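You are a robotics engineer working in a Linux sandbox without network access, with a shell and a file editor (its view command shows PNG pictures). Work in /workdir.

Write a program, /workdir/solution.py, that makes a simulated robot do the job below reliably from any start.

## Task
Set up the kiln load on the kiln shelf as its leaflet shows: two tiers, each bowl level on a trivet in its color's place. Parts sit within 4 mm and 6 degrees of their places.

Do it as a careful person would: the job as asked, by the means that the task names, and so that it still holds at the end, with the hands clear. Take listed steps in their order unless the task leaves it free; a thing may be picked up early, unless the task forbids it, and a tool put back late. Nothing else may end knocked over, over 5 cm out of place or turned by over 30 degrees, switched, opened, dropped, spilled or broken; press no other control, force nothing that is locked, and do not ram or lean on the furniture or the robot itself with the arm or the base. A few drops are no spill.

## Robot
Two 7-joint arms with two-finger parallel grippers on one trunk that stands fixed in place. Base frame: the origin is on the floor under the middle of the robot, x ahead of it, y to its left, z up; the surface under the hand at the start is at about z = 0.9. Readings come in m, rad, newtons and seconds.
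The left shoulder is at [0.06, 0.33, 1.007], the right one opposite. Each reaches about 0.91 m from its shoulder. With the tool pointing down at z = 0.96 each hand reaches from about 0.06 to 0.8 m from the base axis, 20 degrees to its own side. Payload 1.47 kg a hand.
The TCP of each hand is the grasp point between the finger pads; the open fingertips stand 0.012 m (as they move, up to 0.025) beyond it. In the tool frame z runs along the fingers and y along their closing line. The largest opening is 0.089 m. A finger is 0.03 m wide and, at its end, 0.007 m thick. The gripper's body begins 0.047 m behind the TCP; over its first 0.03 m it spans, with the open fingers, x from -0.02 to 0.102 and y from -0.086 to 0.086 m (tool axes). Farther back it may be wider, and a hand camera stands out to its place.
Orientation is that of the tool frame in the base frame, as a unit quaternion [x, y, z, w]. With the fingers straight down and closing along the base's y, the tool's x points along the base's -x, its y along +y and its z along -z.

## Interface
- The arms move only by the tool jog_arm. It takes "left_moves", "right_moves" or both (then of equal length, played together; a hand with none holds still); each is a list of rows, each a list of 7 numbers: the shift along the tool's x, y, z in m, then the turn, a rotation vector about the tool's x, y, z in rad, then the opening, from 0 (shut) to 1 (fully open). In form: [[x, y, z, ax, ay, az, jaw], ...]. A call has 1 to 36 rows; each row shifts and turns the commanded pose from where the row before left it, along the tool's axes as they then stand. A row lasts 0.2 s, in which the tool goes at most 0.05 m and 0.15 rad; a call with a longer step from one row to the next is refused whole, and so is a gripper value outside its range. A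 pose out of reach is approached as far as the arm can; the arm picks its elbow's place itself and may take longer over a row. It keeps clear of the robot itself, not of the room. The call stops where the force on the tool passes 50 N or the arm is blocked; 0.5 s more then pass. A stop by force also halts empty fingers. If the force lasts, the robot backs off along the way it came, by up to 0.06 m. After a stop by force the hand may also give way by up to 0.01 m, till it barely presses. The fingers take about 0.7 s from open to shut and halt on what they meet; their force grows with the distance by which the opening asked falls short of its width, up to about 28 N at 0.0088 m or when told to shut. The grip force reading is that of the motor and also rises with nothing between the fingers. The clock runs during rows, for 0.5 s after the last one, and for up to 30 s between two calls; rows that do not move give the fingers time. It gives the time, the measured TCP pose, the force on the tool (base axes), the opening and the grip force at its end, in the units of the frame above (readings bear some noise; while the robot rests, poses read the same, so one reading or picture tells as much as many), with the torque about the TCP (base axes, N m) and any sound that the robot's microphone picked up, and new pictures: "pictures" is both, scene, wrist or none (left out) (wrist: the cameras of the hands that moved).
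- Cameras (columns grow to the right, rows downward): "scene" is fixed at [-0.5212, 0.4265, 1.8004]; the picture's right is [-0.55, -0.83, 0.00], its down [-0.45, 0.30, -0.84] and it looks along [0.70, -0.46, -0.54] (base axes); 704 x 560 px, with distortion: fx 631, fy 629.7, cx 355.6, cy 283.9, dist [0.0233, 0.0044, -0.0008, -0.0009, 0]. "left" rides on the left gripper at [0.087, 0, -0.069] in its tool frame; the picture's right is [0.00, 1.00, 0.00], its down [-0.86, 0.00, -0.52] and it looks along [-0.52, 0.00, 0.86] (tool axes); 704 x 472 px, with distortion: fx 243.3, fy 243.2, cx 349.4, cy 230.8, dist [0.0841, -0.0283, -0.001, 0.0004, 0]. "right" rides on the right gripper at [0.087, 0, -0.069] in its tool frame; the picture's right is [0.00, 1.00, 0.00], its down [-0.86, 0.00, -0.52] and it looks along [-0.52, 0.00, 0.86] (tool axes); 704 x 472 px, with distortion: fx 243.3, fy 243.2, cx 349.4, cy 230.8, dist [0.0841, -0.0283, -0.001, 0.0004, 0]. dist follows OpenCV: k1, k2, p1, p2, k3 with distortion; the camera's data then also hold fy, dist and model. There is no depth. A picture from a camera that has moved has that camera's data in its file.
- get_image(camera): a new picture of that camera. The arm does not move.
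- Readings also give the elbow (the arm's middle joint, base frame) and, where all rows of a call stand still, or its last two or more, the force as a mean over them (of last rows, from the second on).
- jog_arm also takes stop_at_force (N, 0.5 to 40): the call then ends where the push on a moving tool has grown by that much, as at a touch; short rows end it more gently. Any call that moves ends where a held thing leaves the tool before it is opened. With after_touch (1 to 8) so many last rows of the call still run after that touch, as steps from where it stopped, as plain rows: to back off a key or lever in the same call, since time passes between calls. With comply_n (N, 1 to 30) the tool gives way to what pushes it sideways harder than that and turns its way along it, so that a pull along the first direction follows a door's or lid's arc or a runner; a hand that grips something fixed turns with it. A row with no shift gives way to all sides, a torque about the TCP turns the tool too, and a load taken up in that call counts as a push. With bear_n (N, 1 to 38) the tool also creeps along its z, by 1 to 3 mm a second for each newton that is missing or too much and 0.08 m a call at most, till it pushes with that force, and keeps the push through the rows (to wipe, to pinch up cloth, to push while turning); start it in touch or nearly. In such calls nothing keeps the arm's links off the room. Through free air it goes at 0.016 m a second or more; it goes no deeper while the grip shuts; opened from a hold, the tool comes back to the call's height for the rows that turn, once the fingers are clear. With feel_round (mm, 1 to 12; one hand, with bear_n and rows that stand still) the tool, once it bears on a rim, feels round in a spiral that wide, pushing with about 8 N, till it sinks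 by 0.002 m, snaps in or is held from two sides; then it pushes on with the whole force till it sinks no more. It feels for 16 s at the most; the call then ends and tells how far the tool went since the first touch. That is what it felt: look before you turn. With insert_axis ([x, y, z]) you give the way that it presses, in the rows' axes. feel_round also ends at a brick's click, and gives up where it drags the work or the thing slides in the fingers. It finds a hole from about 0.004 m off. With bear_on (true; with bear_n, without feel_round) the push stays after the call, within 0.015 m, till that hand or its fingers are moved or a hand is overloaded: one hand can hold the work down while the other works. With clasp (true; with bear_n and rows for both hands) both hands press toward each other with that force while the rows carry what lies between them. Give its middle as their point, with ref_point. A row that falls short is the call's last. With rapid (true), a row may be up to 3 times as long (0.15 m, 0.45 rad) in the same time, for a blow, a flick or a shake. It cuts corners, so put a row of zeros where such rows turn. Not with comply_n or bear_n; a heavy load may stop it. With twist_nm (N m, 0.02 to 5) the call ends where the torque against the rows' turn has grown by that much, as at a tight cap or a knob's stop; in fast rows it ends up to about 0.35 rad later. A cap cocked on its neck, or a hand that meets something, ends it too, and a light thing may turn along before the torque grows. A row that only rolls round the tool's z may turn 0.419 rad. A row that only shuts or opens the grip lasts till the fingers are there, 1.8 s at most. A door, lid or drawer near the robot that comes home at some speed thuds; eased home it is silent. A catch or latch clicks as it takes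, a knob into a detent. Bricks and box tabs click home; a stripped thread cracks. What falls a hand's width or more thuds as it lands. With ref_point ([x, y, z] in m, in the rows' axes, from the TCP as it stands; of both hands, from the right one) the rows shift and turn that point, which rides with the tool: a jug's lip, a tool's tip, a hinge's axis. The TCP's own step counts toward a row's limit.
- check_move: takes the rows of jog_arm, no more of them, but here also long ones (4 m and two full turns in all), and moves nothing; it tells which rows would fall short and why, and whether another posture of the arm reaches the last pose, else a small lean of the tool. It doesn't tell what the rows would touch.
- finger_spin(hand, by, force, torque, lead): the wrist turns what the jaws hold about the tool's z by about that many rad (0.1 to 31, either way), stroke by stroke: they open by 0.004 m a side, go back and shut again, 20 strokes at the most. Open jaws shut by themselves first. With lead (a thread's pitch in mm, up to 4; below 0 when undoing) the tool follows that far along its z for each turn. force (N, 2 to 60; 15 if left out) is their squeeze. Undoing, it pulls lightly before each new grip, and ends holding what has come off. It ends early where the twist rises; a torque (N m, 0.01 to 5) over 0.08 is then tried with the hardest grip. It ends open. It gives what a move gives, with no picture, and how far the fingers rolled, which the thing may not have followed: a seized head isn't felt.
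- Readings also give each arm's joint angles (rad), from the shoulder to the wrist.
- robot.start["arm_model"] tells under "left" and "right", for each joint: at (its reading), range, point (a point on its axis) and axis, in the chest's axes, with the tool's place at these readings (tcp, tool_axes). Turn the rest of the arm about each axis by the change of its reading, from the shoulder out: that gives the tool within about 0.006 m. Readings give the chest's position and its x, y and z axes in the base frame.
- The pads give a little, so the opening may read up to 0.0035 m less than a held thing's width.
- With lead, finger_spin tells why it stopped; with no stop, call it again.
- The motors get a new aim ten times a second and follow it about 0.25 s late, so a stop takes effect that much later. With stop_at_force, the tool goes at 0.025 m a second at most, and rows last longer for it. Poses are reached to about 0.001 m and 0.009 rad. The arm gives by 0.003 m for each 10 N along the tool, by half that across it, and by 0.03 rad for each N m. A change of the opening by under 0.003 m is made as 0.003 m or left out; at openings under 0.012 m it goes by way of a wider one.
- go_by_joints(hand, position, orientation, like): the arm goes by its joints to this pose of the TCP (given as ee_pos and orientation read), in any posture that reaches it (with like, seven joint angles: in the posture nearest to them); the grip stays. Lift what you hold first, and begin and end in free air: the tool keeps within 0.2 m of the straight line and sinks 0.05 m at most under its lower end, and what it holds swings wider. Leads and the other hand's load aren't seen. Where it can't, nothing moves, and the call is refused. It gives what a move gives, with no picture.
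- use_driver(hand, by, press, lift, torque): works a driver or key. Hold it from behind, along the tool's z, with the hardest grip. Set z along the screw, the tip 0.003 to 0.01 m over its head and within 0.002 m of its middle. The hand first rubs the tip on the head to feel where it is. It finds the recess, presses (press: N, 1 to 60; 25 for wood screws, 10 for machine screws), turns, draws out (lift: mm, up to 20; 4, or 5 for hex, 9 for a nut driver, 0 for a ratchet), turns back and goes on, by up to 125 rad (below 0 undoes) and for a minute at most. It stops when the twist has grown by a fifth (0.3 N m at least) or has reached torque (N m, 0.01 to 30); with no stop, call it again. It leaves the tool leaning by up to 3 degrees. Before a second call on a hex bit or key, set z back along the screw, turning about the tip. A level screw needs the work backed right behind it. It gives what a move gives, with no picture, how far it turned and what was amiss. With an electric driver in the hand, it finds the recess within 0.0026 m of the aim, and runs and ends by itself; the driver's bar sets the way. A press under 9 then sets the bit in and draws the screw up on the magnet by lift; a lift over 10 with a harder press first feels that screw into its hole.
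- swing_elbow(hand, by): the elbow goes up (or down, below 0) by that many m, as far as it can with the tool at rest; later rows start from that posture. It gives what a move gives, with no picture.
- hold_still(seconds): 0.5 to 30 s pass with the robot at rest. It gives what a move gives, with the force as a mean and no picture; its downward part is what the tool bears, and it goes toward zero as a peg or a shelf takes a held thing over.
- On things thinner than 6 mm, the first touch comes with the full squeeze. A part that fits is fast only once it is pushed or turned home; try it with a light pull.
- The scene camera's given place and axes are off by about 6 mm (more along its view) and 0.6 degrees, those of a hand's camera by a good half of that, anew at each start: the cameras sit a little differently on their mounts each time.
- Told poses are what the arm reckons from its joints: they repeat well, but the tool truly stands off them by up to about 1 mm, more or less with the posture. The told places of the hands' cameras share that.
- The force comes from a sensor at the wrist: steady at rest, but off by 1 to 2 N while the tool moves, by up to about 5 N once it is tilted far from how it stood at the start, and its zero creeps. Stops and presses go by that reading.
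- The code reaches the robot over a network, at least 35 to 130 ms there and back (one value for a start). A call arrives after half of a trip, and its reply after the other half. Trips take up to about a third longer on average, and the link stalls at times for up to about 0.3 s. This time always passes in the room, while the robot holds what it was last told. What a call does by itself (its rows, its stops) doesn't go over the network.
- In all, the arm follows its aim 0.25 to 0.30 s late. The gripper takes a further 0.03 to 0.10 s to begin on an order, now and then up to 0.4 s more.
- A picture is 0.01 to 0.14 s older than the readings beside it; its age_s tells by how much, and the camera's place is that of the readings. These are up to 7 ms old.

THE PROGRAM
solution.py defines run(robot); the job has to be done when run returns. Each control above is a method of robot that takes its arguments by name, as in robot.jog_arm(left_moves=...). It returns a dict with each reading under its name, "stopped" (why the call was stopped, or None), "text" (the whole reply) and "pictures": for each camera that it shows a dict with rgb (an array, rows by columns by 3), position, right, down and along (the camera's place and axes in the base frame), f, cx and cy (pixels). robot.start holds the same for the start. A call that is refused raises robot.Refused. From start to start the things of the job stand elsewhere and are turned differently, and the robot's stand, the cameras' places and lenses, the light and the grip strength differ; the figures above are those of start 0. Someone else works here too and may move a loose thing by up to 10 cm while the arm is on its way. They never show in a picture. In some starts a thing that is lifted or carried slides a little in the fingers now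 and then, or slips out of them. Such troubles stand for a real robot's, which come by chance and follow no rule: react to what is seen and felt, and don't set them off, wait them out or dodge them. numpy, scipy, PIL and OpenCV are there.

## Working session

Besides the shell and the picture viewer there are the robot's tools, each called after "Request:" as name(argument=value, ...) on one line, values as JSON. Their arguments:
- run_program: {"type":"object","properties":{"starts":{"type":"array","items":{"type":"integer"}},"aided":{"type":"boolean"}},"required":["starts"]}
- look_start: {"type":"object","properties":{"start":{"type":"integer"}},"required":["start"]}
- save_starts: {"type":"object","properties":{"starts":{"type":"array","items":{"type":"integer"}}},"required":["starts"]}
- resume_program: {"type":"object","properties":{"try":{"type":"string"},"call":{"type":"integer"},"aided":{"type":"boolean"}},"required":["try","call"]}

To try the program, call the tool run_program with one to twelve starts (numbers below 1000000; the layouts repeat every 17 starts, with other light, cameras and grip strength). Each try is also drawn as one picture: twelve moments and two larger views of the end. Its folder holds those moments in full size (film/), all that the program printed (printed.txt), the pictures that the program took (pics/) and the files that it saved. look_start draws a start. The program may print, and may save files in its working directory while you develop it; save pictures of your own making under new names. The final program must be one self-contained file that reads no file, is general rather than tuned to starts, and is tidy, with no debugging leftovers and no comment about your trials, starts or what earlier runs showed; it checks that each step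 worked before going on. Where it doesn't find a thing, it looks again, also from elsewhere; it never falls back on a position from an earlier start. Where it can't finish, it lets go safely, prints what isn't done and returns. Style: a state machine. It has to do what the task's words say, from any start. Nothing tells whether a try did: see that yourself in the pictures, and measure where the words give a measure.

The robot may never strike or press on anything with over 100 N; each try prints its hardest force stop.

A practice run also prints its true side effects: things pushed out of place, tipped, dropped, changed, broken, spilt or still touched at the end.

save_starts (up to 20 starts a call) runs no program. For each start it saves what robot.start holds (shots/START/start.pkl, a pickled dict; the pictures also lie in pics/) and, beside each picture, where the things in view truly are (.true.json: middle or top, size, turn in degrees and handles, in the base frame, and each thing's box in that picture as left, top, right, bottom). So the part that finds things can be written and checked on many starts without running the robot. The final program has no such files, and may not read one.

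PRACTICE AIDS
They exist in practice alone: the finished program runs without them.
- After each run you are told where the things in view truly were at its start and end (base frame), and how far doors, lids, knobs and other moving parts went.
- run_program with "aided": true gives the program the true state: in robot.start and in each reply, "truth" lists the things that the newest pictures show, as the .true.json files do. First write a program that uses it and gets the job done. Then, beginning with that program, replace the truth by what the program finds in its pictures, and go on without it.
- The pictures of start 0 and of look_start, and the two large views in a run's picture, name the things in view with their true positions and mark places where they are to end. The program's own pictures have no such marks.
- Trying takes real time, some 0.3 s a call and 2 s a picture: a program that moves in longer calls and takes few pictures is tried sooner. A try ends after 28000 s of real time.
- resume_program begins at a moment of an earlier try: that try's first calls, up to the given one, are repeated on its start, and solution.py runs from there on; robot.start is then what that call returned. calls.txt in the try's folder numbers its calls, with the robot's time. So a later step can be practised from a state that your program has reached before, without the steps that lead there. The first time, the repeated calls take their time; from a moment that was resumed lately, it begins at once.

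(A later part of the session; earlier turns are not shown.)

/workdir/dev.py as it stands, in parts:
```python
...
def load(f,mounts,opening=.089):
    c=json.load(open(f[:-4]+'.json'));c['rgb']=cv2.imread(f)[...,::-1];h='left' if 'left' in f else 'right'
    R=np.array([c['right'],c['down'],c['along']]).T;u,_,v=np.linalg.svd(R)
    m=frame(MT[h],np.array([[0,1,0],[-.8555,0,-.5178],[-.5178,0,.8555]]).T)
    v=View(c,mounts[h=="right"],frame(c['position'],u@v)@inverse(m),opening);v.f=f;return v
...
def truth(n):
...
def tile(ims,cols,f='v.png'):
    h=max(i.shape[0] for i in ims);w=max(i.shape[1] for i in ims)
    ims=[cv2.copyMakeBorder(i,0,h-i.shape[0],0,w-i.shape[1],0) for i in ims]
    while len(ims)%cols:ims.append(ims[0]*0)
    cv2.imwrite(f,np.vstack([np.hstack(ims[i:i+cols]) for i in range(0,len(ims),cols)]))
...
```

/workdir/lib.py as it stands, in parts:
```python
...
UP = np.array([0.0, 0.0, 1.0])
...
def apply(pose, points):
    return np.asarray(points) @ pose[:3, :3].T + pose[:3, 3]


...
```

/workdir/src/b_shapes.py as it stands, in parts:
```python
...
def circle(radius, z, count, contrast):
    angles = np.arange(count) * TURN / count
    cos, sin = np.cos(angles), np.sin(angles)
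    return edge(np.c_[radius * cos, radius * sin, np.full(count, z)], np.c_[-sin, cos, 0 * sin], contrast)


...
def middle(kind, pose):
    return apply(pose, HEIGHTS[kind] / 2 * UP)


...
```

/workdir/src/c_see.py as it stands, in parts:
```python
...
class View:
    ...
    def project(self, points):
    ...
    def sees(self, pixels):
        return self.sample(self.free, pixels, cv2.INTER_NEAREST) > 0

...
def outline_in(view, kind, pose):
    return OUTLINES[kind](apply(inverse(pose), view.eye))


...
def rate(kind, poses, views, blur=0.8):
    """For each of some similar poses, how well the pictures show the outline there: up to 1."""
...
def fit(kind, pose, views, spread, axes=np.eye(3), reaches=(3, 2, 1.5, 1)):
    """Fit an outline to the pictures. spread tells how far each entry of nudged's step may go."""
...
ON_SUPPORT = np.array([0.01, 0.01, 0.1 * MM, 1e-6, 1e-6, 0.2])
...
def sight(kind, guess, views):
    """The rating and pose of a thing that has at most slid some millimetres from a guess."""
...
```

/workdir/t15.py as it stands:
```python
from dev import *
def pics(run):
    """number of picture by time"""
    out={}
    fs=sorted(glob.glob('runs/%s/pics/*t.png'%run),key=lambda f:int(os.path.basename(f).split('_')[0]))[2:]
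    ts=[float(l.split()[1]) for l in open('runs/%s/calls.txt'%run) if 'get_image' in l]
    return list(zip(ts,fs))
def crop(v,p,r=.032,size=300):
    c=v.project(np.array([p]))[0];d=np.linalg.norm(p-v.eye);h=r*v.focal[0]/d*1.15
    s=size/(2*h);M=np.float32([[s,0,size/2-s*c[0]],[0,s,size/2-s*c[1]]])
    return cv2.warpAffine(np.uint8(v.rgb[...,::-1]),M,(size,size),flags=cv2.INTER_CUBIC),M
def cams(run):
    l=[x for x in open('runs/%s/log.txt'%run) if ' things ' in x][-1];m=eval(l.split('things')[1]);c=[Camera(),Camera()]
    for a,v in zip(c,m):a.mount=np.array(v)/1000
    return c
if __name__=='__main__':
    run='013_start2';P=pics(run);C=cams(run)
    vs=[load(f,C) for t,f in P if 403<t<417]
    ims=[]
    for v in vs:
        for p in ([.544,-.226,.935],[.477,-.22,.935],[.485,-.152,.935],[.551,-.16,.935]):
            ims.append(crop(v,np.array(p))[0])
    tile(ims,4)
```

```bash
cd /workdir && for r in 015_start10 015_start13 015_start15; do echo == $r; grep -v "hyp\|   free \|review\|base" runs/$r/log.txt | grep -B6 -A3 "sink home" | cut -c1-170 | grep -v "^--" | awk '!/touch/ || c++%1==0' ; grep -v "hyp\|   free \|review\|base" runs/$r/log.txt | grep -B15 "sink home" | grep -v touch | cut -c1-170; done
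```

```text
== 015_start10
  641   touch True [0.8 0.4 4.0|-0.1 -0.1 -0.5] [0.0, 0.5, -2.6] T<0.9 0.5 0.0|-0.6 t0>
  647   touch True [-1.5 -0.4 4.2|-0.1 -0.1 0.0] [0.0, -0.4, -2.4] T<-2.1 -0.6 0.0|0.4 t0>
  654   touch True [-0.4 -1.3 4.1|-0.1 -0.1 0.0] [-0.2, 0.2, -2.4] T<-1.1 -1.6 0.0|0.4 t0>
  660   touch True [0.4 1.1 4.0|-0.1 -0.2 0.0] [-0.2, 0.1, -2.3] T<-0.1 1.5 0.0|0.4 t0>
  667   touch True [2.0 -2.0 4.4|-0.1 -0.1 0.0] [0.4, 0.6, -2.2] T<1.9 -1.5 0.0|0.4 t0>
  674   touch True [-1.5 2.2 4.6|-0.0 -0.2 0.1] [-0.1, -0.1, -2.6] T<-1.1 2.4 1.0|0.4 t0>
  674 STOP set_down: the deck does not sink home
  674   recover [ 0.545 -0.06   1.002] 0.0137
  678   held 13.7 0.13 [-1.4 0.2 4.6|0.4 -0.0 0.4] T<-0.3 -0.4 -10.4|-0.5 t0>
  684   touch True [0.8 -0.3 5.9|-0.2 0.0 -0.1] [-0.2, 0.1, -2.5] T<-0.0 0.7 0.2|0.5 t0>
  578   check 0.65 [-0.4 -0.8 -0.0|-0.0 -0.0 -0.0] T<1.0 1.5 0.1|-95.6 t0>
  601 INSPECT [ 0.543 -0.062  0.907] right 4
  601 deck right cost 0.2 [ 0.603 -0.257] pitch -0.00 -0.00
  605   hover 0.79 [0.7 -0.3 0.0|0.0 -0.0 -0.0] T<-0.0 -0.3 0.2|0.5 t0>
  609   shut 13.7 0.80 [0.3 0.3 1.2|0.2 -0.3 0.0] free [-0.0 -0.0 0.1|0.1 -0.0 0.0] T<-0.3 -0.2 0.1|0.5 t0>
  614   held 13.7 0.83 [-0.0 0.0 0.3|0.2 -0.0 -0.1] T<0.3 0.4 0.1|0.4 t0>
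  674 STOP set_down: the deck does not sink home
== 015_start13
== 015_start15
  435   touch True [1.3 0.9 2.5|-0.0 -0.1 -0.1] [0.1, 0.2, 0.6] T<-1.5 0.8 -0.2|14.9 t1>
  440   touch True [-0.4 -1.0 6.7|0.1 -0.2 -0.1] [-0.5, -0.2, 0.4] T<-2.9 -0.9 3.8|14.9 t1>
  447   touch True [1.7 -1.0 2.3|0.1 -0.2 -0.1] [-0.1, -0.1, 0.6] T<-1.0 -1.4 -0.2|14.9 t1>
  452   touch True [-0.3 0.7 6.4|-0.0 -0.2 -0.1] [-0.5, 0.3, 0.4] T<-2.7 0.0 3.8|14.9 t1>
  458   touch True [2.5 0.4 4.8|-0.0 -0.1 -0.1] [0.5, 0.2, -0.2] T<0.4 0.4 2.8|14.9 t1>
  464   touch True [-3.1 -0.2 7.3|-0.0 -0.2 -0.1] [-0.1, -0.1, 0.4] T<-5.9 -0.3 4.8|14.9 t1>
  464 STOP set_down: the post does not sink home
  464   recover [0.512 0.014 0.975] 0.0211
  468   held 21.1 0.55 [3.1 0.3 1.5|0.1 -1.5 -0.0] T<-3.1 0.5 -2.1|14.7 t1>
  468   SLID
  538   touch True [1.1 0.5 8.1|-0.0 0.1 0.0] [-0.2, -0.2, 0.9] T<5.9 0.7 4.8|45.0 t2>
  543   touch True [-1.4 -1.3 6.9|-0.0 0.1 0.0] [-0.2, -0.6, 1.0] T<3.3 -1.2 3.8|45.0 t2>
  548   touch True [0.6 -1.5 7.9|-0.0 0.1 0.0] [0.0, -0.1, 0.9] T<4.6 -1.8 4.8|45.0 t2>
  554   touch True [-1.0 2.0 8.0|0.4 -0.2 -0.5] [0.2, -0.1, 0.7] T<3.7 1.1 4.8|45.0 t2>
  559   touch True [2.0 -0.1 8.0|-0.1 0.1 0.2] [-0.1, -0.1, 0.8] T<6.2 -0.2 4.8|45.0 t2>
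  566   touch True [-3.5 0.1 3.1|-0.1 0.1 0.2] [0.4, -0.2, 0.7] T<0.8 0.1 -0.2|45.0 t2>
  566 STOP set_down: the post does not sink home
  566   recover [0.506 0.011 0.969] 0.0211
  569   held 21.1 0.71 [-2.5 -0.1 2.4|0.1 1.5 -0.0] T<4.5 0.1 -3.3|45.3 t1>
  569   SLID
  394   check 0.70 [-0.8 -0.6 -0.0|0.0 -0.0 0.0] T<0.4 -0.9 -0.2|63.1 t0>
  394 front right post right cost 0.5 [0.458 0.165] pitch 0.15 0.15
  400   hover 0.64 [0.6 -0.6 -0.0|-0.0 -0.0 0.0] T<-1.2 0.5 0.0|14.0 t0>
  405   shut 21.5 0.60 [-0.3 0.2 0.6|-0.2 0.4 -0.2] free [0.2 -0.0 -0.1|-0.2 -0.0 0.0] T<-1.8 -0.1 0.0|14.0 t1>
  409   held 21.5 0.74 [0.4 -0.1 -0.4|0.1 -0.4 -0.0] T<-1.2 -0.6 -0.1|14.3 t1>
  464 STOP set_down: the post does not sink home
--
  503 INSPECT [0.458 0.166 0.927] left 4
  503 front right post left cost 0.3 [0.458 0.166] pitch 0.15 0.15
  507   hover 0.69 [-2.6 -0.6 -0.0|-0.0 -0.0 0.0] T<1.0 -0.5 0.0|45.0 t0>
  511   shut 21.1 0.65 [0.0 0.0 -0.1|0.1 -0.1 0.1] free [2.3 0.2 -0.7|0.4 -1.3 0.0] T<1.1 0.0 0.0|45.0 t1>
  515   held 21.1 0.58 [3.9 0.5 -3.6|0.1 -1.8 -0.0] T<0.4 0.3 0.3|45.1 t1>
  515   SLID
  566 STOP set_down: the post does not sink home
```

```bash
cd /workdir && grep -v "hyp\|   free " runs/015_start10/log.txt | awk '$1>=601 && $1<=790 || /review/ && f {print} {f=($1>=601&&$1<=790)||(/review/&&f)}' | cut -c1-170;  grep -v "hyp\|   free " runs/015_start15/log.txt | awk '$1>=394 && $1<=640' | cut -c1-170
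```

```text
  601 INSPECT [ 0.543 -0.062  0.907] right 4
   review shelf  0.78 [-0.4 -0.8 0.1|0.0 0.0 0.1]  
   review post  0.87 [0.3 0.3 -0.0|0.0 -0.0 0.0] off [-0.3 0.3 -0.0|-0.0 -0.0 -135.0] 
   review post  0.83 [-0.1 -0.2 -0.0|0.0 -0.0 0.0] off [-0.4 1.0 -0.0|0.0 -0.0 -75.0] 
   review post  0.83 [0.1 -0.0 0.0|-0.0 -0.0 -0.0] off [0.2 -0.9 0.0|-0.0 0.0 -135.0] 
   review post  0.82 [-0.0 0.2 -0.0|-0.0 -0.0 -0.0] off [-0.8 -0.1 -0.0|-0.0 0.0 -75.0] 
   review bowl blue 0.93 [-0.6 -0.0 0.0|0.0 0.0 0.0] off [0.6 0.3 0.1|-0.0 -0.0 -120.0] 
   review bowl green 0.93 [0.0 0.1 0.0|0.0 -0.0 -0.0] off [-1.6 -1.3 0.0|0.0 -0.0 -120.0] 
   review bowl yellow 0.90 [0.1 0.1 0.0|-0.0 -0.0 -0.0] off [-1.1 1.2 0.2|-0.0 -0.0 0.0] 
   review bowl red 0.93 [0.0 -0.1 0.0|-0.0 -0.0 0.0] off [1.0 2.2 0.2|-0.0 -0.0 0.1] 
  601 deck right cost 0.2 [ 0.603 -0.257] pitch -0.00 -0.00
  605   hover 0.79 [0.7 -0.3 0.0|0.0 -0.0 -0.0] T<-0.0 -0.3 0.2|0.5 t0>
  609   shut 13.7 0.80 [0.3 0.3 1.2|0.2 -0.3 0.0] free [-0.0 -0.0 0.1|0.1 -0.0 0.0] T<-0.3 -0.2 0.1|0.5 t0>
  614   held 13.7 0.83 [-0.0 0.0 0.3|0.2 -0.0 -0.1] T<0.3 0.4 0.1|0.4 t0>
  621   touch True [-0.3 0.2 4.0|-0.1 -0.1 0.0] [-0.2, 0.2, -2.3] T<-0.1 0.5 0.0|0.4 t0>
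  628   touch True [1.0 -0.3 4.0|-0.1 -0.1 0.0] [-0.3, 0.2, -2.2] T<0.9 -0.5 0.0|0.4 t0>
  634   touch True [-0.6 0.6 4.0|-0.1 -0.2 0.0] [-0.3, -0.1, -2.7] T<-1.1 0.4 0.0|0.4 t0>
  641   touch True [0.8 0.4 4.0|-0.1 -0.1 -0.5] [0.0, 0.5, -2.6] T<0.9 0.5 0.0|-0.6 t0>
  647   touch True [-1.5 -0.4 4.2|-0.1 -0.1 0.0] [0.0, -0.4, -2.4] T<-2.1 -0.6 0.0|0.4 t0>
  654   touch True [-0.4 -1.3 4.1|-0.1 -0.1 0.0] [-0.2, 0.2, -2.4] T<-1.1 -1.6 0.0|0.4 t0>
  660   touch True [0.4 1.1 4.0|-0.1 -0.2 0.0] [-0.2, 0.1, -2.3] T<-0.1 1.5 0.0|0.4 t0>
  667   touch True [2.0 -2.0 4.4|-0.1 -0.1 0.0] [0.4, 0.6, -2.2] T<1.9 -1.5 0.0|0.4 t0>
  674   touch True [-1.5 2.2 4.6|-0.0 -0.2 0.1] [-0.1, -0.1, -2.6] T<-1.1 2.4 1.0|0.4 t0>
  674 STOP set_down: the deck does not sink home
  674   recover [ 0.545 -0.06   1.002] 0.0137
  678   held 13.7 0.13 [-1.4 0.2 4.6|0.4 -0.0 0.4] T<-0.3 -0.4 -10.4|-0.5 t0>
  684   touch True [0.8 -0.3 5.9|-0.2 0.0 -0.1] [-0.2, 0.1, -2.5] T<-0.0 0.7 0.2|0.5 t0>
  702 INSPECT [ 0.604 -0.258  0.905] right 4
   review deck  0.75 [-0.3 0.9 -0.1|0.0 -0.0 0.0]  
   review post  0.79 [-0.1 -1.0 -0.0|-0.0 0.0 -0.0] off [-0.4 -0.1 -0.0|-0.0 0.0 -135.0] 
  716 INSPECT [ 0.543 -0.062  0.907] right 4
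   review shelf  0.78 [-0.0 0.1 0.0|0.0 0.0 -0.0]  
   review post  0.86 [0.2 0.1 -0.0|0.0 -0.0 0.0] off [-0.4 0.1 -0.1|-0.0 -0.0 -135.0] 
   review post  0.83 [1.0 0.2 -0.0|0.0 0.0 0.0] off [0.1 0.1 -0.1|0.0 -0.0 -75.0] 
   review post  0.82 [0.3 0.5 -0.0|-0.0 0.0 -0.0] off [-0.3 -0.2 -0.1|-0.0 0.0 -75.0] 
   review post  0.83 [0.0 0.5 -0.0|-0.0 0.0 -0.0] off [-0.1 -0.5 -0.0|-0.0 0.0 -135.0] 
   review bowl green 0.93 [-0.0 0.1 0.0|0.0 -0.0 0.0] off [-1.5 -1.3 0.1|0.0 -0.0 -120.0] 
   review bowl blue 0.93 [-0.0 -0.0 0.1|0.0 0.0 -0.0] off [0.7 0.3 0.1|0.0 -0.0 -120.0] 
   review bowl yellow 0.89 [-0.1 -0.0 0.0|-0.0 0.0 0.0] off [-1.2 1.2 0.2|-0.0 -0.0 0.0] 
   review bowl red 0.93 [-0.1 0.1 0.0|-0.0 -0.0 0.0] off [0.9 2.2 0.3|-0.0 -0.0 0.1] 
  716 deck right cost 0.2 [ 0.604 -0.257] pitch -0.00 -0.00
  721   hover 0.79 [0.5 -0.1 0.1|0.0 -0.0 -0.0] T<-0.2 -0.1 0.2|0.5 t0>
  725   shut 13.7 0.80 [0.3 0.1 -0.1|0.4 -0.0 0.0] free [-0.0 -0.0 0.2|0.1 -0.0 0.0] T<-0.6 -0.2 -0.0|0.5 t0>
  730   held 13.7 0.84 [0.3 0.3 0.5|0.1 0.0 0.1] T<0.3 0.5 -0.6|-0.0 t0>
  738   touch True [-0.4 0.8 -0.3|0.1 0.3 -0.2] [0.1, 0.3, -2.2] T<-0.0 0.4 -0.0|0.4 t0>
  741   check 0.84 [-0.9 0.7 -0.2|0.0 0.0 -0.2] T<0.8 0.6 0.2|0.5 t0>
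  741 trivet for the orange bowl right cost 0.0 [0.465 0.125] pitch 0.00 -0.00
  745   hover 0.85 [0.1 -2.3 0.0|-0.0 0.0 2.0] T<0.1 1.0 0.0|0.6 t0>
  750   shut 1.7 0.80 [0.1 0.2 -0.0|-0.4 0.3 -0.5] free [-1.5 0.2 2.0|-0.1 2.5 0.1] T<-0.6 0.4 -0.0|0.0 t0>
  754   base deck 0.85 [0.0 0.5 -0.0|0.0 0.0 0.0] T<0.8 0.2 0.2|0.5 t0>
  754   held 1.7 0.87 [-0.1 -0.0 0.2|-0.1 -0.2 0.1] T<0.1 -0.0 -0.6|0.5 t1>
  762   touch True [0.7 0.2 -0.3|0.0 0.4 0.0] [0.2, -0.2, 0.7] T<-0.0 0.0 -0.5|0.5 t0>
  764   base deck 0.86 [0.2 0.1 0.0|0.0 0.0 -0.0] T<0.7 0.1 0.2|0.5 t0>
  764   check 0.87 [0.1 0.2 0.0|-0.0 0.0 0.2] T<-0.3 -0.3 -0.5|0.3 t0>
  773 trivet for the purple bowl left cost 1.2 [0.499 0.358] pitch -0.30 -0.30
  777   hover 0.81 [0.4 0.6 -0.0|-0.0 0.0 0.5] T[[0.515, -0.027, 0.921], 0]
  782   shut 1.7 0.77 [0.2 0.9 0.3|0.1 -0.1 -0.7] free [0.1 0.0 -0.7|-0.1 0.2 -0.0] T[[0.515, -0.027, 0.921], 0]
  787   base deck 0.73 [-0.9 0.8 -0.0|0.0 0.0 -0.2] T<1.5 -0.7 0.2|0.7 t0>
  787   held 1.7 0.82 [-1.2 -0.5 -0.7|0.0 2.8 -0.3] T[[0.58, -0.026, 0.921], 0]
  394   base shelf 0.72 [-0.1 -0.2 0.0|0.0 -0.0 0.0] T<0.6 -0.2 -0.2|0.1 t0>
  394   check 0.70 [-0.8 -0.6 -0.0|0.0 -0.0 0.0] T<0.4 -0.9 -0.2|63.1 t0>
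  394 front right post right cost 0.5 [0.458 0.165] pitch 0.15 0.15
  400   hover 0.64 [0.6 -0.6 -0.0|-0.0 -0.0 0.0] T<-1.2 0.5 0.0|14.0 t0>
  405   shut 21.5 0.60 [-0.3 0.2 0.6|-0.2 0.4 -0.2] free [0.2 -0.0 -0.1|-0.2 -0.0 0.0] T<-1.8 -0.1 0.0|14.0 t1>
  409   base shelf 0.72 [0.8 0.5 -0.0|-0.0 -0.0 0.1] T<-0.2 -0.8 -0.2|-0.1 t0>
  409   held 21.5 0.74 [0.4 -0.1 -0.4|0.1 -0.4 -0.0] T<-1.2 -0.6 -0.1|14.3 t1>
  416   touch True [-0.3 0.0 2.7|-0.4 0.1 0.1] [-0.5, 0.0, -0.1] T<-1.7 -0.2 2.8|13.9 t1>
  422   touch True [1.8 -0.3 2.4|-0.4 0.2 0.2] [-0.2, -0.1, 0.8] T<-0.8 -0.4 -0.2|14.9 t1>
  428   touch True [-1.8 -0.6 7.3|-0.4 0.2 0.2] [-0.3, -0.1, 0.9] T<-3.9 -0.7 4.8|14.9 t1>
  435   touch True [1.3 0.9 2.5|-0.0 -0.1 -0.1] [0.1, 0.2, 0.6] T<-1.5 0.8 -0.2|14.9 t1>
  440   touch True [-0.4 -1.0 6.7|0.1 -0.2 -0.1] [-0.5, -0.2, 0.4] T<-2.9 -0.9 3.8|14.9 t1>
  447   touch True [1.7 -1.0 2.3|0.1 -0.2 -0.1] [-0.1, -0.1, 0.6] T<-1.0 -1.4 -0.2|14.9 t1>
  452   touch True [-0.3 0.7 6.4|-0.0 -0.2 -0.1] [-0.5, 0.3, 0.4] T<-2.7 0.0 3.8|14.9 t1>
  458   touch True [2.5 0.4 4.8|-0.0 -0.1 -0.1] [0.5, 0.2, -0.2] T<0.4 0.4 2.8|14.9 t1>
  464   touch True [-3.1 -0.2 7.3|-0.0 -0.2 -0.1] [-0.1, -0.1, 0.4] T<-5.9 -0.3 4.8|14.9 t1>
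  464 STOP set_down: the post does not sink home
  464   recover [0.512 0.014 0.975] 0.0211
  468   held 21.1 0.55 [3.1 0.3 1.5|0.1 -1.5 -0.0] T<-3.1 0.5 -2.1|14.7 t1>
  468   SLID
  475   touch True [0.1 -0.2 0.7|-0.2 0.1 0.4] [-0.2, 0.2, 0.7] T<-1.2 0.5 0.0|15.0 t1>
  503 INSPECT [0.458 0.166 0.927] left 4
  503 front right post left cost 0.3 [0.458 0.166] pitch 0.15 0.15
  507   hover 0.69 [-2.6 -0.6 -0.0|-0.0 -0.0 0.0] T<1.0 -0.5 0.0|45.0 t0>
  511   shut 21.1 0.65 [0.0 0.0 -0.1|0.1 -0.1 0.1] free [2.3 0.2 -0.7|0.4 -1.3 0.0] T<1.1 0.0 0.0|45.0 t1>
  515   base shelf 0.71 [0.5 0.3 -0.0|0.0 0.0 -0.0] T<-0.7 -1.0 -0.2|-0.0 t0>
  515   held 21.1 0.58 [3.9 0.5 -3.6|0.1 -1.8 -0.0] T<0.4 0.3 0.3|45.1 t1>
  515   SLID
  520   touch True [-1.4 -0.2 6.7|0.0 0.2 -0.1] [-0.1, -0.9, 0.9] T<3.0 -0.2 2.8|45.0 t2>
  526   touch True [1.4 -0.7 8.3|0.0 0.2 0.0] [-0.2, 0.0, 0.9] T<5.3 -0.5 4.8|45.0 t2>
  532   touch True [-2.0 -0.0 3.1|-0.0 0.1 0.0] [-0.1, -0.3, 1.1] T<2.1 -0.5 -0.2|45.0 t2>
  538   touch True [1.1 0.5 8.1|-0.0 0.1 0.0] [-0.2, -0.2, 0.9] T<5.9 0.7 4.8|45.0 t2>
  543   touch True [-1.4 -1.3 6.9|-0.0 0.1 0.0] [-0.2, -0.6, 1.0] T<3.3 -1.2 3.8|45.0 t2>
  548   touch True [0.6 -1.5 7.9|-0.0 0.1 0.0] [0.0, -0.1, 0.9] T<4.6 -1.8 4.8|45.0 t2>
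  554   touch True [-1.0 2.0 8.0|0.4 -0.2 -0.5] [0.2, -0.1, 0.7] T<3.7 1.1 4.8|45.0 t2>
  559   touch True [2.0 -0.1 8.0|-0.1 0.1 0.2] [-0.1, -0.1, 0.8] T<6.2 -0.2 4.8|45.0 t2>
  566   touch True [-3.5 0.1 3.1|-0.1 0.1 0.2] [0.4, -0.2, 0.7] T<0.8 0.1 -0.2|45.0 t2>
  566 STOP set_down: the post does not sink home
  566   recover [0.506 0.011 0.969] 0.0211
  569   held 21.1 0.71 [-2.5 -0.1 2.4|0.1 1.5 -0.0] T<4.5 0.1 -3.3|45.3 t1>
  569   SLID
  576   touch True [-0.0 -0.1 1.1|0.1 -0.2 -0.2] [0.0, -0.3, 0.8] T<2.0 -0.8 0.0|45.0 t1>
  596 INSPECT [0.459 0.164 0.927] left 4
  596 front right post left cost 0.4 [0.459 0.164] pitch 0.15 0.15
  603   hover 0.72 [1.3 -0.0 -0.0|-0.0 -0.0 0.0] T<0.9 0.2 0.0|45.0 t0>
  607   shut 21.1 0.65 [0.4 -0.0 0.1|-0.3 -0.1 0.0] free [2.1 0.2 -0.6|0.2 -1.1 -0.0] T<0.9 0.4 0.0|44.9 t0>
  611   base shelf 0.70 [-0.0 -0.0 -0.0|0.0 0.0 0.0] T<-0.7 -1.0 -0.2|-0.1 t0>
  611   held 21.1 0.61 [-0.2 -0.2 0.2|0.1 0.5 -0.0] T<0.6 -0.0 0.7|44.7 t0>
  618   touch True [0.4 0.1 -0.2|0.2 -0.2 0.1] [0.1, -0.1, 0.8] T<0.8 0.1 -0.2|44.9 t1>
  621   base shelf 0.69 [0.0 0.1 -0.0|0.0 0.0 0.1] T<-0.7 -1.1 -0.2|-0.1 t0>
  621   check 0.61 [-0.4 0.1 -0.0|-0.0 -0.0 -0.0] T<2.3 0.2 -0.2|44.9 t0>
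  636 INSPECT [ 0.43  -0.056  0.907] left 4
```

```bash
cd /workdir && for r in 015_start2 015_start10 015_start13 015_start15; do echo == $r; grep -v "hyp\|   free " runs/$r/log.txt | awk '/ bowl .*cost/{p=1} /post .*cost|trivet .*cost|deck .*cost/{p=0} p' | grep -v "base\|review post\|review shelf\|review deck\|INSPECT" | grep -v "T\[\[" | awk '!/review/ || /off \[(-?[2-9]|[^ ]+ -?[2-9])/' | cut -c1-150; done
```

```text
== 015_start2
  198 red bowl right cost 0.9 [ 0.575 -0.635] pitch -0.00 -0.00
  203   hover 0.83 [0.6 0.6 0.0|0.0 -0.0 0.0] T<0.3 -0.6 -0.0|64.0 t0>
  208   shut 43.5 0.66 [-0.8 -2.2 0.4|-0.2 0.3 0.0] free [-0.2 -0.0 -0.1|0.0 -0.4 -0.0] T<-0.5 1.6 -0.0|64.0 t0>
  214   held 43.5 0.59 [-1.0 0.1 -0.0|0.0 1.2 0.0] T<-0.5 1.9 -0.3|64.5 t0>
  221   touch True [-0.1 0.6 0.1|0.1 0.2 -0.1] [0.7, 0.0, 0.3] T<0.1 2.5 0.0|64.4 t0>
  224   check 0.78 [-1.5 3.0 -0.0|0.0 -0.0 -0.0] T<1.8 -0.8 0.0|64.3 t0>
   review bowl red 0.93 [1.3 -0.2 0.0|-0.0 0.0 -0.0] off [-0.1 2.7 0.0|-0.0 -0.0 -0.0] 
  237 yellow bowl right cost 1.7 [ 0.744 -0.402] pitch -0.15 -0.15
  243   hover 0.82 [0.2 0.4 0.0|-0.0 -0.0 0.0] T<-1.1 -0.6 0.0|-168.0 t0>
  247   shut 42.9 0.75 [-0.2 0.2 -0.2|-0.0 -0.4 0.0] free [1.0 0.2 -0.7|0.1 2.2 -0.0] T<-0.8 -0.3 -0.0|-168.0 t0>
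  254   held 42.9 0.52 [3.7 0.3 -2.1|0.2 -4.3 0.0] T<-0.3 0.4 0.0|-167.7 t0>
  254   SLID
  261   touch True [0.6 0.2 2.9|0.1 -0.2 0.1] [-0.1, 0.4, 0.5] T<1.5 0.2 -1.0|-167.6 t4>
   review bowl red 0.92 [0.0 -0.1 -0.0|-0.0 -0.0 -0.0] off [-0.1 2.6 -0.0|-0.0 -0.0 -0.1] 
  277 green bowl right cost 0.3 [ 0.521 -0.527] pitch -0.00 -0.00
  283   hover 0.83 [0.1 0.5 0.0|-0.0 -0.0 0.0] T<-0.3 0.0 -0.0|77.0 t0>
  288   shut 42.9 0.75 [-0.4 0.2 -0.3|-0.0 -0.1 0.3] free [-0.0 0.1 -1.3|-0.0 1.4 0.0] T<0.4 0.4 -0.0|77.0 t0>
  293   held 42.3 0.71 [0.9 -0.8 -0.8|-0.1 -1.3 0.0] T<0.2 -0.7 -1.0|75.5 t4>
  300   touch True [-0.4 0.4 -0.6|-0.1 -0.1 -0.2] [0.1, 0.1, 0.5] T<-0.5 -0.2 -1.0|75.3 t4>
  303   check 0.83 [-0.4 -0.3 0.0|-0.0 -0.0 -0.0] T<-0.2 0.1 -0.0|75.3 t0>
  303 blue bowl right cost 1.1 [ 0.684 -0.62 ] pitch 0.15 0.15
  311   hover 0.83 [0.4 0.0 -0.0|-0.0 0.0 -0.0] T<0.3 -0.9 0.0|11.0 t0>
  316   shut 42.9 0.69 [2.0 -0.9 -0.1|0.3 -0.3 0.1] free [0.6 1.3 0.4|-0.2 0.5 -0.0] T<-1.0 0.7 0.0|11.0 t0>
  321   held 42.3 0.61 [-0.2 -0.3 0.2|0.0 0.8 -0.0] T<-2.3 1.3 0.0|13.3 t4>
  329   touch True [0.6 -0.2 -0.7|-0.0 0.2 0.1] [0.0, -0.3, 0.9] T<-2.0 1.0 -1.0|13.4 t4>
  331   check 0.83 [-1.1 1.1 -0.0|-0.0 0.0 -0.0] T<0.0 -0.3 0.0|14.4 t0>
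  936 orange bowl right cost 1.1 [ 0.713 -0.487] pitch 0.15 0.15
  940   hover 0.74 [-0.9 0.4 0.0|0.0 -0.0 -0.0] T<2.1 0.1 0.0|85.0 t0>
  944   shut 43.5 0.56 [0.3 1.5 -0.1|0.0 0.0 0.2] free [0.0 -0.0 -0.0|-0.1 0.1 0.0] T<1.8 -1.2 0.0|85.0 t0>
  949   held 43.5 0.66 [1.2 -1.0 -0.3|-0.2 -1.6 0.0] T<1.4 -1.5 0.7|84.8 t0>
  957   touch True [0.4 0.8 -0.4|-0.1 0.0 0.1] [0.3, 0.0, 1.2] T<1.6 -0.5 -0.4|85.4 t0>
  959   check 0.75 [-0.9 -1.3 0.0|0.0 -0.0 0.0] T<2.1 0.7 -0.4|85.4 t0>
  959 purple bowl right cost 0.2 [ 0.603 -0.522] pitch 0.00 0.00
 1003 white bowl right cost 0.1 [ 0.545 -0.706] pitch -0.00 -0.00
 1020   SLID
   review bowl purple 0.93 [-0.1 0.0 0.0|0.0 0.0 -0.0] off [1.9 -2.0 0.0|-0.0 -0.0 119.9] 
== 015_start10
  220 red bowl right cost 1.0 [ 0.698 -0.396] pitch -0.15 -0.15
  226   hover 0.83 [0.3 -0.5 0.0|0.0 -0.0 -0.0] T<-0.3 0.0 -0.0|58.0 t0>
  231   shut 43.7 0.68 [-0.8 -1.1 0.3|-0.0 -0.1 0.1] free [-0.4 1.0 -0.0|-0.1 -0.3 -0.0] T<0.7 1.7 -0.0|58.0 t0>
  236   held 43.3 0.67 [-1.1 0.2 0.1|0.0 1.0 0.0] T<1.5 1.8 -1.0|50.7 t2>
  244   touch True [-0.4 0.5 0.2|0.1 -0.2 0.1] [0.4, -0.4, -0.7] T<0.8 2.6 -0.9|50.3 t2>
  246   check 0.83 [1.3 2.4 0.0|-0.0 -0.0 -0.0] T<-0.5 0.3 0.1|49.3 t0>
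   review bowl red 0.93 [-0.4 -0.1 0.0|-0.0 -0.0 0.0] off [0.9 2.3 0.0|-0.0 -0.0 0.0] 
  262 yellow bowl right cost 0.7 [ 0.75  -0.243] pitch -0.15 -0.15
  269   hover 0.83 [1.0 -0.7 0.0|0.0 -0.0 -0.0] T<-0.7 0.7 -0.0|-44.0 t0>
  274   shut 42.4 0.72 [0.0 -1.1 0.1|-0.2 -0.2 0.1] free [0.1 0.1 0.1|0.1 -0.6 -0.0] T<-1.0 1.6 -0.0|-44.0 t0>
  278   held 42.4 0.61 [-0.7 -0.2 0.2|0.0 1.1 0.0] T<-0.9 1.4 0.5|-44.5 t0>
  286   touch True [-0.0 0.0 -0.1|0.4 -0.2 -0.3] [0.5, 0.0, -0.6] T<-0.9 1.4 0.1|-44.7 t0>
  288   check 0.82 [-0.3 1.2 0.0|-0.0 -0.0 0.0] T<-0.6 -0.1 0.1|-44.7 t0>
  288 green bowl right cost 0.9 [ 0.727 -0.541] pitch -0.15 -0.15
  294   hover 0.83 [0.9 -0.2 0.0|-0.0 -0.0 -0.0] T<-0.4 0.5 -0.0|-177.0 t0>
  299   shut 43.7 0.73 [-2.3 0.8 0.3|0.2 -0.2 -0.3] free [-0.3 -0.4 0.1|0.0 -0.0 0.0] T<1.5 -0.0 -0.0|-177.0 t0>
  303 STOP carry: stopped in row 17 (right hand): the held thing left the tool; the commanded pose is now the measured one
  303   recover [ 0.618 -0.181  0.987] 0.0
  322   truth [('bowl', [0.578, -0.096, 0.929], 0), ('bowl', [0.511, -0.094, 0.929], 0), ('bowl', [0.648, -0.248, 0.92], 0)]
   review bowl red 0.92 [-0.1 -0.2 0.0|-0.0 -0.0 0.0] off [0.8 2.1 0.1|-0.0 -0.0 0.0] 
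   found bowl green 0.93 [ 0.647 -0.247  0.92 ] tilt 0 from [ 0.622 -0.175  0.91 ]
  322 green bowl right cost 0.1 [ 0.647 -0.247] pitch -0.00 -0.00
  329   hover 0.76 [2.5 -0.4 -0.0|0.0 0.0 0.0] T<-2.6 -0.5 -0.5|58.0 t0>
  334   shut 43.7 0.55 [-0.0 0.5 0.1|0.5 0.2 -0.1] free [0.3 0.0 -0.3|-0.0 0.0 -0.0] T<-2.9 -1.0 -0.5|58.0 t0>
  339   held 43.7 0.65 [-0.8 -0.5 1.0|0.0 1.4 -0.0] T<-2.6 -0.3 -0.9|58.3 t0>
  347   touch True [-0.5 -0.3 0.3|-0.0 0.1 0.1] [0.2, 0.4, 0.3] T<-3.5 -1.3 0.0|58.4 t0>
  350   check 0.83 [-2.7 -0.7 0.0|-0.0 -0.0 -0.0] T<-0.9 -0.4 0.0|58.4 t0>
   review bowl green 0.93 [-0.4 0.1 0.0|0.0 -0.0 0.0] off [1.1 3.0 0.0|-0.0 -0.0 -120.0] 
   review bowl red 0.93 [0.1 0.2 0.1|-0.0 -0.0 0.0] off [1.0 2.3 0.1|-0.0 -0.0 0.0] 
  365   VACATE green bowl
  365 green bowl right cost 0.3 [ 0.578 -0.03 ] pitch -0.00 -0.00
  369   hover 0.83 [0.4 0.1 0.0|-0.0 -0.0 -0.0] T<-0.5 0.5 -0.0|-61.7 t0>
  374   shut 43.7 0.61 [2.4 0.8 -1.0|-0.1 -0.1 0.0] free [0.3 -0.1 -0.0|0.0 -0.8 -0.0] T<-2.7 -0.3 -0.0|-61.7 t1>
  379   held 43.7 0.66 [-1.2 -0.3 1.6|0.1 2.4 -0.0] T<-3.3 -1.2 -0.4|-61.8 t1>
  387   touch True [-0.8 0.7 0.2|0.1 -0.0 0.2] [0.0, 0.3, 0.5] T<-4.4 0.3 0.0|-61.6 t1>
  389   check 0.80 [-6.0 -0.5 -0.0|-0.0 0.0 0.0] T<1.6 1.1 0.0|-61.6 t0>
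   review bowl green 0.93 [1.9 0.7 0.0|0.0 -0.0 -0.0] off [2.2 3.5 0.0|0.0 -0.0 -120.0] 
   review bowl red 0.93 [0.1 -0.0 0.0|-0.0 -0.0 0.0] off [1.0 2.3 0.2|-0.0 -0.0 0.0] 
  405   VACATE green bowl
  405 green bowl right cost 0.3 [ 0.579 -0.031] pitch -0.00 -0.00
  410   hover 0.83 [0.2 0.2 0.0|0.0 -0.0 -0.0] T<0.6 -0.1 0.1|178.3 t0>
  414   shut 43.7 0.69 [-1.8 0.3 -0.5|0.2 -0.1 0.0] free [0.1 -0.0 -0.1|0.0 0.5 -0.0] T<2.9 0.6 0.1|178.3 t0>
  419   held 43.7 0.67 [0.2 -0.1 -0.2|0.0 -0.2 -0.0] T<1.0 0.1 0.3|178.3 t0>
  427   touch True [-0.1 -1.0 0.1|-0.3 0.1 0.3] [0.1, -0.2, 0.1] T<2.1 -0.5 0.1|178.4 t0>
  429   check 0.83 [2.4 -1.0 0.0|-0.0 -0.0 -0.0] T<-1.4 -0.1 0.1|178.4 t0>
   review bowl red 0.93 [-0.1 -0.1 0.0|-0.0 -0.0 0.0] off [1.0 2.2 0.2|-0.0 -0.0 0.1] 
  445 blue bowl right cost 0.7 [ 0.613 -0.489] pitch -0.00 -0.00
  455   hover 0.83 [0.4 0.4 0.0|-0.0 -0.0 -0.0] T<-1.1 0.2 -0.0|145.0 t0>
  460   shut 43.7 0.75 [1.0 -1.1 -0.2|0.3 0.0 0.3] free [0.4 -0.2 0.0|0.0 1.6 -0.0] T<-1.3 1.6 -0.0|145.1 t0>
  466   held 43.7 0.69 [-1.7 0.7 2.3|0.2 3.1 -0.0] T<-1.5 1.2 -0.3|145.5 t0>
  466   SLID
  474   touch True [0.8 -0.1 -1.4|0.0 0.3 0.3] [-0.1, -0.1, 0.5] T<-0.9 0.6 -0.9|145.3 t3>
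  477   check 0.83 [0.0 0.4 0.0|0.0 -0.0 -0.0] T<-0.9 0.2 0.1|145.3 t0>
  828 orange bowl right cost 0.4 [ 0.375 -0.115] pitch -0.00 -0.00
  833   hover 0.71 [-1.4 0.6 0.0|-0.0 -0.0 -0.0] T<2.8 -0.5 -0.1|-129.0 t0>
  837   shut 43.3 0.44 [0.6 0.4 -0.1|-0.3 0.2 0.0] free [-0.2 0.1 0.1|0.1 -3.2 -0.0] T<2.4 -0.6 -0.1|-129.0 t0>
  841   held 43.3 0.66 [-0.2 -0.6 0.1|0.1 0.9 0.0] T<1.9 -0.6 -0.8|-129.5 t0>
  849   touch True [0.1 -0.0 -0.2|-0.1 -0.2 0.0] [0.2, -0.2, 0.7] T<1.7 -0.3 -0.5|-129.5 t0>
  852   check 0.82 [2.2 -0.2 0.0|-0.0 -0.0 -0.0] T<-0.2 0.0 -0.6|-129.5 t0>
  852 purple bowl right cost 5.7 [ 0.528 -0.429] pitch -0.30 -0.30
  877 white bowl right cost 0.1 [ 0.616 -0.401] pitch 0.00 -0.00
   review bowl white 0.90 [-0.3 -0.2 0.0|0.0 -0.0 -0.0] off [1.4 2.3 0.0|-0.0 -0.0 -120.0] 
   review bowl orange 0.92 [-0.1 -0.2 0.0|-0.0 0.0 -0.0] off [2.0 -0.4 0.1|-0.0 -0.0 -0.0] 
== 015_start13
  175 red bowl right cost 0.6 [ 0.599 -0.561] pitch 0.00 0.00
  181   hover 0.82 [-1.8 0.3 -0.0|0.0 0.0 0.0] T<1.3 -1.1 -0.0|-150.0 t0>
  186   shut 43.7 0.72 [0.7 0.3 -0.5|0.1 0.3 -0.0] free [-0.2 -0.0 0.2|0.0 0.0 -0.0] T<1.4 -0.5 -0.0|-150.0 t0>
  191   held 43.7 0.69 [2.3 -0.2 -0.2|0.1 -3.3 0.0] T<0.6 -0.2 -0.0|-149.4 t0>
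  198   touch True [-0.3 -0.1 -0.1|0.2 0.1 -0.2] [0.6, -0.3, 0.0] T<1.0 -0.9 -0.0|-149.9 t1>
  201   check 0.83 [1.3 0.2 0.0|0.0 -0.0 -0.0] T<-0.5 -1.2 -0.0|-149.9 t0>
  201 yellow bowl right cost 0.6 [ 0.64  -0.458] pitch -0.00 0.00
  205   hover 0.73 [-1.5 -0.3 0.0|0.0 -0.0 -0.0] T<2.1 -0.1 0.0|-76.0 t0>
  210   shut 42.4 0.58 [0.1 0.6 0.0|0.2 0.2 0.3] free [-0.1 0.0 0.1|0.1 0.2 -0.0] T<1.5 -0.2 0.0|-76.0 t0>
  215   held 42.4 0.61 [0.8 -0.2 -0.8|0.1 -1.2 0.0] T<2.2 -1.1 0.2|-75.1 t0>
  223   touch True [-0.5 -0.4 -0.2|0.2 0.3 0.1] [0.3, -0.1, 0.2] T<1.2 -1.1 -0.0|-75.0 t0>
  225   check 0.72 [-0.5 -1.4 0.0|-0.0 -0.0 0.0] T<1.3 0.5 -0.0|-75.0 t0>
  225 green bowl right cost 0.1 [ 0.463 -0.479] pitch -0.00 -0.00
  232   hover 0.73 [2.0 1.2 -0.0|-0.0 0.0 -0.0] T<-1.9 -1.6 -0.0|-74.0 t0>
  236   shut 42.4 0.55 [1.5 0.4 0.1|-0.1 -0.1 0.1] free [0.2 -0.1 -0.2|0.1 0.2 0.0] T<-1.7 -0.4 -0.0|-76.0 t0>
  241   held 42.4 0.61 [-0.5 -0.2 0.6|0.2 0.6 -0.0] T<-2.5 -0.5 -0.2|-76.0 t0>
  249   touch True [-0.1 -0.5 -0.1|-0.1 -0.1 -0.0] [0.9, -0.7, 0.3] T<-1.7 -1.0 -0.0|-76.0 t0>
  251   check 0.82 [-2.4 -0.6 0.0|0.0 -0.0 0.0] T<0.5 -0.6 -0.0|-76.1 t0>
   review bowl green 0.93 [-0.2 0.2 0.0|0.0 -0.0 -0.0] off [1.0 2.4 0.1|-0.0 -0.0 -120.0] 
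  266 blue bowl right cost 0.5 [ 0.69  -0.557] pitch -0.15 -0.15
  272   hover 0.83 [0.6 -0.2 0.0|-0.0 -0.0 -0.0] T<-0.6 -0.3 -0.0|-46.0 t0>
  276   shut 42.4 0.70 [-0.6 -1.7 0.1|0.3 -0.1 0.2] free [0.0 0.1 -0.4|0.0 0.4 -0.0] T<0.0 1.2 -0.0|-46.0 t0>
  283   held 42.4 0.68 [-0.3 -0.1 -0.4|-0.0 0.4 -0.0] T<-0.1 1.3 -0.3|-46.1 t1>
  290   touch True [-0.9 0.7 -0.2|0.1 0.4 -0.1] [0.3, -0.1, 0.5] T<-0.2 2.7 -0.1|-46.1 t0>
  293   check 0.83 [0.2 3.1 0.0|-0.0 -0.0 0.0] T<-1.4 -0.2 -0.1|-46.1 t0>
   review bowl blue 0.93 [-0.2 -0.0 0.0|-0.0 -0.0 -0.0] off [-0.0 3.1 0.0|-0.0 -0.0 -0.0] 
   review bowl green 0.93 [-0.2 -0.1 0.0|0.0 -0.0 -0.0] off [1.0 2.6 0.1|0.0 -0.0 -120.0] 
  308   VACATE blue bowl
  308 blue bowl right cost 0.2 [ 0.394 -0.064] pitch -0.00 -0.00
  311   hover 0.83 [0.6 -0.1 0.0|0.0 -0.0 -0.0] T<-0.2 -0.7 -0.3|74.8 t0>
  315   shut 42.4 0.58 [1.2 1.1 -0.4|-0.1 -0.1 0.1] free [0.1 -0.6 -1.1|-0.1 1.2 0.0] T<-2.2 -1.1 -0.3|74.8 t0>
  317   held 42.4 0.63 [-0.1 -0.2 -0.1|-0.0 -0.2 0.0] T<-2.0 -1.0 -0.4|75.3 t0>
  324   touch True [-0.5 -0.0 0.3|0.3 0.3 0.1] [0.7, -0.2, 0.5] T<-2.4 -1.0 -0.2|74.9 t0>
  326   check 0.82 [-2.3 -1.2 0.0|0.0 -0.0 -0.0] T<0.0 0.2 -0.2|74.9 t0>
   review bowl blue 0.93 [-0.3 0.1 0.0|0.0 0.0 -0.0] off [0.4 2.8 0.1|-0.0 -0.0 -120.0] 
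   review bowl green 0.93 [-0.1 0.0 0.0|0.0 -0.0 -0.0] off [1.0 2.7 0.1|0.0 -0.0 -120.0] 
  586 orange bowl right cost 0.1 [ 0.54  -0.447] pitch -0.00 -0.00
  591   hover 0.83 [0.6 0.0 0.0|-0.0 -0.0 -0.0] T<-0.6 -0.9 -0.1|-79.0 t0>
  595   shut 42.8 0.53 [2.1 0.0 0.1|-0.2 -0.2 -0.0] free [-0.0 0.2 -0.9|0.1 1.2 0.0] T<-2.7 -0.5 -0.0|-79.0 t0>
  600   held 42.8 0.68 [1.6 -0.2 -1.0|0.1 -1.9 -0.0] T<-2.2 -0.5 0.3|-78.8 t0>
  607   touch True [0.4 0.3 -0.2|0.0 -0.1 0.3] [0.4, -0.5, 1.0] T<-1.9 0.4 -0.7|-78.0 t0>
  610   check 0.81 [-0.8 0.4 0.0|-0.0 -0.0 0.0] T<-1.0 -0.2 -0.7|-78.0 t0>
  610 purple bowl right cost 5.7 [ 0.483 -0.659] pitch -0.30 -0.30
  636 white bowl right cost 0.1 [ 0.689 -0.336] pitch -0.00 -0.00
   review bowl purple 0.93 [-0.2 -0.2 0.0|-0.0 -0.0 -0.0] off [2.0 -0.0 0.0|-0.0 -0.0 -0.0] 
== 015_start15
  215 red bowl right cost 0.4 [ 0.425 -0.419] pitch -0.00 -0.00
  220   hover 0.65 [-1.1 1.3 0.0|-0.0 -0.0 -0.0] T<1.8 -1.2 -0.0|-176.0 t0>
  224   shut 43.6 0.65 [0.9 0.5 -0.9|-0.0 -0.4 0.0] free [-0.2 -0.2 0.2|0.1 -1.8 0.0] T<0.6 -0.4 -0.0|-176.0 t0>
  229   held 43.6 0.70 [-1.1 0.2 0.9|0.0 1.4 0.0] T<0.8 -0.2 0.2|-175.5 t1>
  236   touch True [-0.6 0.3 -0.1|0.4 -0.1 -0.5] [-0.2, 0.2, 0.8] T<0.2 0.0 -0.2|-175.9 t1>
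  239   check 0.81 [1.2 0.1 0.0|0.0 -0.0 -0.0] T<-0.4 -0.1 -0.3|-176.0 t0>
  239 yellow bowl right cost 0.6 [ 0.539 -0.392] pitch 0.00 -0.00
  244   hover 0.71 [2.3 1.8 0.0|0.0 -0.0 -0.0] T<-2.3 -1.6 -0.0|149.0 t0>
  248   shut 43.6 0.47 [0.8 0.7 0.5|-0.2 -0.1 -0.2] free [0.0 -0.1 0.1|0.0 -0.3 -0.0] T<-2.6 -0.2 -0.0|148.0 t0>
  253   held 43.6 0.53 [-0.9 -0.1 0.9|-0.0 1.5 0.0] T<-3.0 -1.1 -0.4|148.7 t0>
  260   touch True [0.1 -0.3 -0.1|0.1 0.2 -0.0] [-0.1, 0.0, 0.9] T<-2.4 -0.6 -0.2|148.0 t0>
  263   check 0.77 [-2.3 -0.7 0.0|0.0 -0.0 -0.0] T<-0.4 0.3 -0.3|148.0 t0>
  263 green bowl right cost 0.2 [ 0.61  -0.476] pitch 0.00 -0.00
  268   hover 0.83 [1.5 0.5 0.0|-0.0 -0.0 -0.0] T<-1.2 -0.8 -0.0|12.0 t0>
  274   shut 42.9 0.67 [1.5 -0.8 -0.7|0.2 0.0 -0.2] free [0.0 0.7 -0.1|-0.2 1.3 0.0] T<-2.5 0.0 -0.0|13.0 t0>
  279   held 42.9 0.64 [-0.6 0.3 0.7|0.1 -0.2 -0.0] T<-2.6 0.7 -0.2|13.2 t0>
  286   touch True [0.2 -0.5 -0.1|0.1 0.1 -0.1] [-0.1, 0.3, 0.6] T<-2.2 0.0 -0.2|12.1 t0>
  288   check 0.83 [-1.5 0.8 0.0|0.0 -0.0 -0.0] T<-0.6 -0.5 -0.3|13.1 t0>
  288 blue bowl right cost 1.1 [ 0.503 -0.47 ] pitch 0.00 -0.00
  293   hover 0.83 [0.6 0.2 0.0|-0.0 -0.0 -0.0] T<-0.5 -0.8 -0.0|138.0 t0>
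  298   shut 42.9 0.75 [1.2 -0.2 0.4|0.1 -0.1 -0.1] free [0.8 -0.5 -0.7|-0.1 3.1 0.0] T<-0.8 -0.7 -0.0|138.0 t0>
  303   held 42.9 0.72 [1.3 -0.4 0.2|-0.2 -1.6 0.0] T<-1.3 -0.2 0.0|137.9 t0>
  311   touch True [-0.4 0.4 -0.4|-0.2 0.2 0.2] [0.1, -0.1, 0.9] T<-1.2 0.1 -0.2|138.0 t0>
  313   check 0.83 [-0.7 0.9 0.0|0.0 -0.0 -0.0] T<-0.5 -0.8 -0.3|138.0 t0>
  750 orange bowl right cost 0.1 [ 0.633 -0.359] pitch 0.00 -0.00
  757   hover 0.77 [-0.6 1.0 -0.0|-0.0 0.0 -0.0] T<0.6 -0.6 -0.0|-20.0 t0>
  761   shut 43.2 0.56 [-1.1 1.0 -0.8|0.2 0.2 -0.4] free [-0.1 -0.1 -0.0|-0.2 0.2 -0.0] T<1.1 0.1 -0.0|-19.0 t0>
  766   held 43.2 0.63 [-0.2 -0.7 0.6|-0.3 0.3 0.0] T<1.5 -1.0 -0.1|-19.9 t0>
  774   touch True [-0.4 -0.5 -0.5|0.0 0.4 -0.3] [0.0, -0.5, 0.9] T<1.1 -0.6 -0.6|-19.2 t0>
  776   check 0.81 [1.5 -1.1 0.0|-0.0 -0.0 0.0] T<-0.7 0.3 -0.6|-19.2 t0>
  776 purple bowl right cost 0.1 [ 0.423 -0.598] pitch 0.00 0.00
  782   hover 0.83 [0.9 -0.0 0.0|0.0 -0.0 -0.0] T<-0.9 -1.3 -0.0|18.0 t0>
  787   shut 42.9 0.70 [-1.9 0.2 -0.3|0.0 -0.3 -0.2] free [-0.1 0.0 0.1|0.0 0.2 -0.0] T<1.6 -1.1 -0.0|18.0 t0>
  792   held 42.9 0.60 [2.1 0.9 0.1|0.2 -2.8 0.0] T<1.2 -0.6 0.2|17.7 t0>
  800   touch True [-0.8 0.6 -0.1|0.1 0.1 0.2] [0.1, -0.1, 0.9] T<-0.0 0.1 -0.6|17.9 t0>
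  802   check 0.83 [0.7 0.7 0.0|0.0 -0.0 -0.0] T<-0.8 -0.7 -0.6|16.9 t0>
  802 white bowl right cost 1.2 [ 0.578 -0.566] pitch -0.00 0.00
  822   SLID
   review bowl white 0.90 [0.2 0.1 0.1|-0.0 -0.0 -0.0] off [2.2 -2.2 0.1|-0.0 -0.0 -120.0] 
  846   VACATE white bowl
  851 white bowl left cost 0.4 [ 0.454 -0.011] pitch 0.00 0.00
   review bowl white 0.89 [-0.0 -0.1 -0.0|-0.0 -0.0 -0.0] off [1.2 2.0 -0.0|-0.0 0.0 -120.0] 
```

```bash
cd /workdir && cat > t21.py <<'E'
from t15 import *
import re
def events(run):
    """(kind,event,time,line,file)"""
    P=pics(run);out=[];kind=None;src=None
    for l in open('runs/%s/log.txt'%run):
        m=re.match(r' *(\d+) (.*) (left|right) cost .*?\[ *(\S+) +(\S+) *\]',l.replace('[ ','['))
        if m and 'cost' in l:
            name=m[2];kind='trivet' if 'trivet' in name else 'bowl' if 'bowl' in name else 'post' if 'post' in name else 'deck';src=(float(m[4]),float(m[5].strip(']')));aside='ASIDE' in l;continue
        m=re.match(r' *(\d+) +(hover|shut|held|check) (\S+)',l)
        if m:
            t,f=min(P,key=lambda x:abs(x[0]-int(m[1])));out.append(dict(kind=kind,ev=m[2],t=t,f=f,line=l.strip(),src=src,op=float(m[3])/1000 if m[2] in('shut','held') else None,name=name,aside=aside))
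    return out
def truepose(run,e):
    n=int(run.split('start')[1]);c=[p for k,_,p in truth(n) if k==e['kind'] and np.hypot(*(p[:2,3]-e['src']))<.004]
    return c[0] if c else None
if __name__=='__main__':
  ims=[]
  for run,t in (('015_start2',940),('015_start10',833),('015_start13',205),('015_start13',232),('015_start15',220),('015_start15',244)):
    C=cams(run);E=events(run);i=[i for i,e in enumerate(E) if e['ev']=='hover' and abs(e['t']-t)<2][0]
    for e,op in ((E[i],.058),(E[i+1],E[i+1]['op'])):
        v=load(e['f'],C,op);T=truepose(run,e);r,p=sight('bowl',T,[v]) if e['ev']=='hover' else (0,fit('bowl',T,[v],ON_SUPPORT,reaches=(5,3,2,1)))
        im,M=crop(v,middle('bowl',T)+.01*UP,.03,380)
        for Q,col in ((T,(0,255,0)),(p,(0,0,255))):
            ed=outline_in(v,'bowl',Q);px=v.project(apply(Q,ed[:,:3]))
            for q,s in zip(px,v.sees(px)):
                if s:cv2.circle(im,tuple(np.int32(M@np.r_[q,1])),1,col,-1)
        cv2.putText(im,'%.2f %.2f %s'%(rate('bowl',[T],[v])[0],rate('bowl',[p],[v])[0],np.round((p-T)[:2,3]*1000,1)),(3,15),0,.5,(0,0,255),1);ims.append(im)
  tile(ims,4)
E
python t21.py
```

```text
(no output)
```

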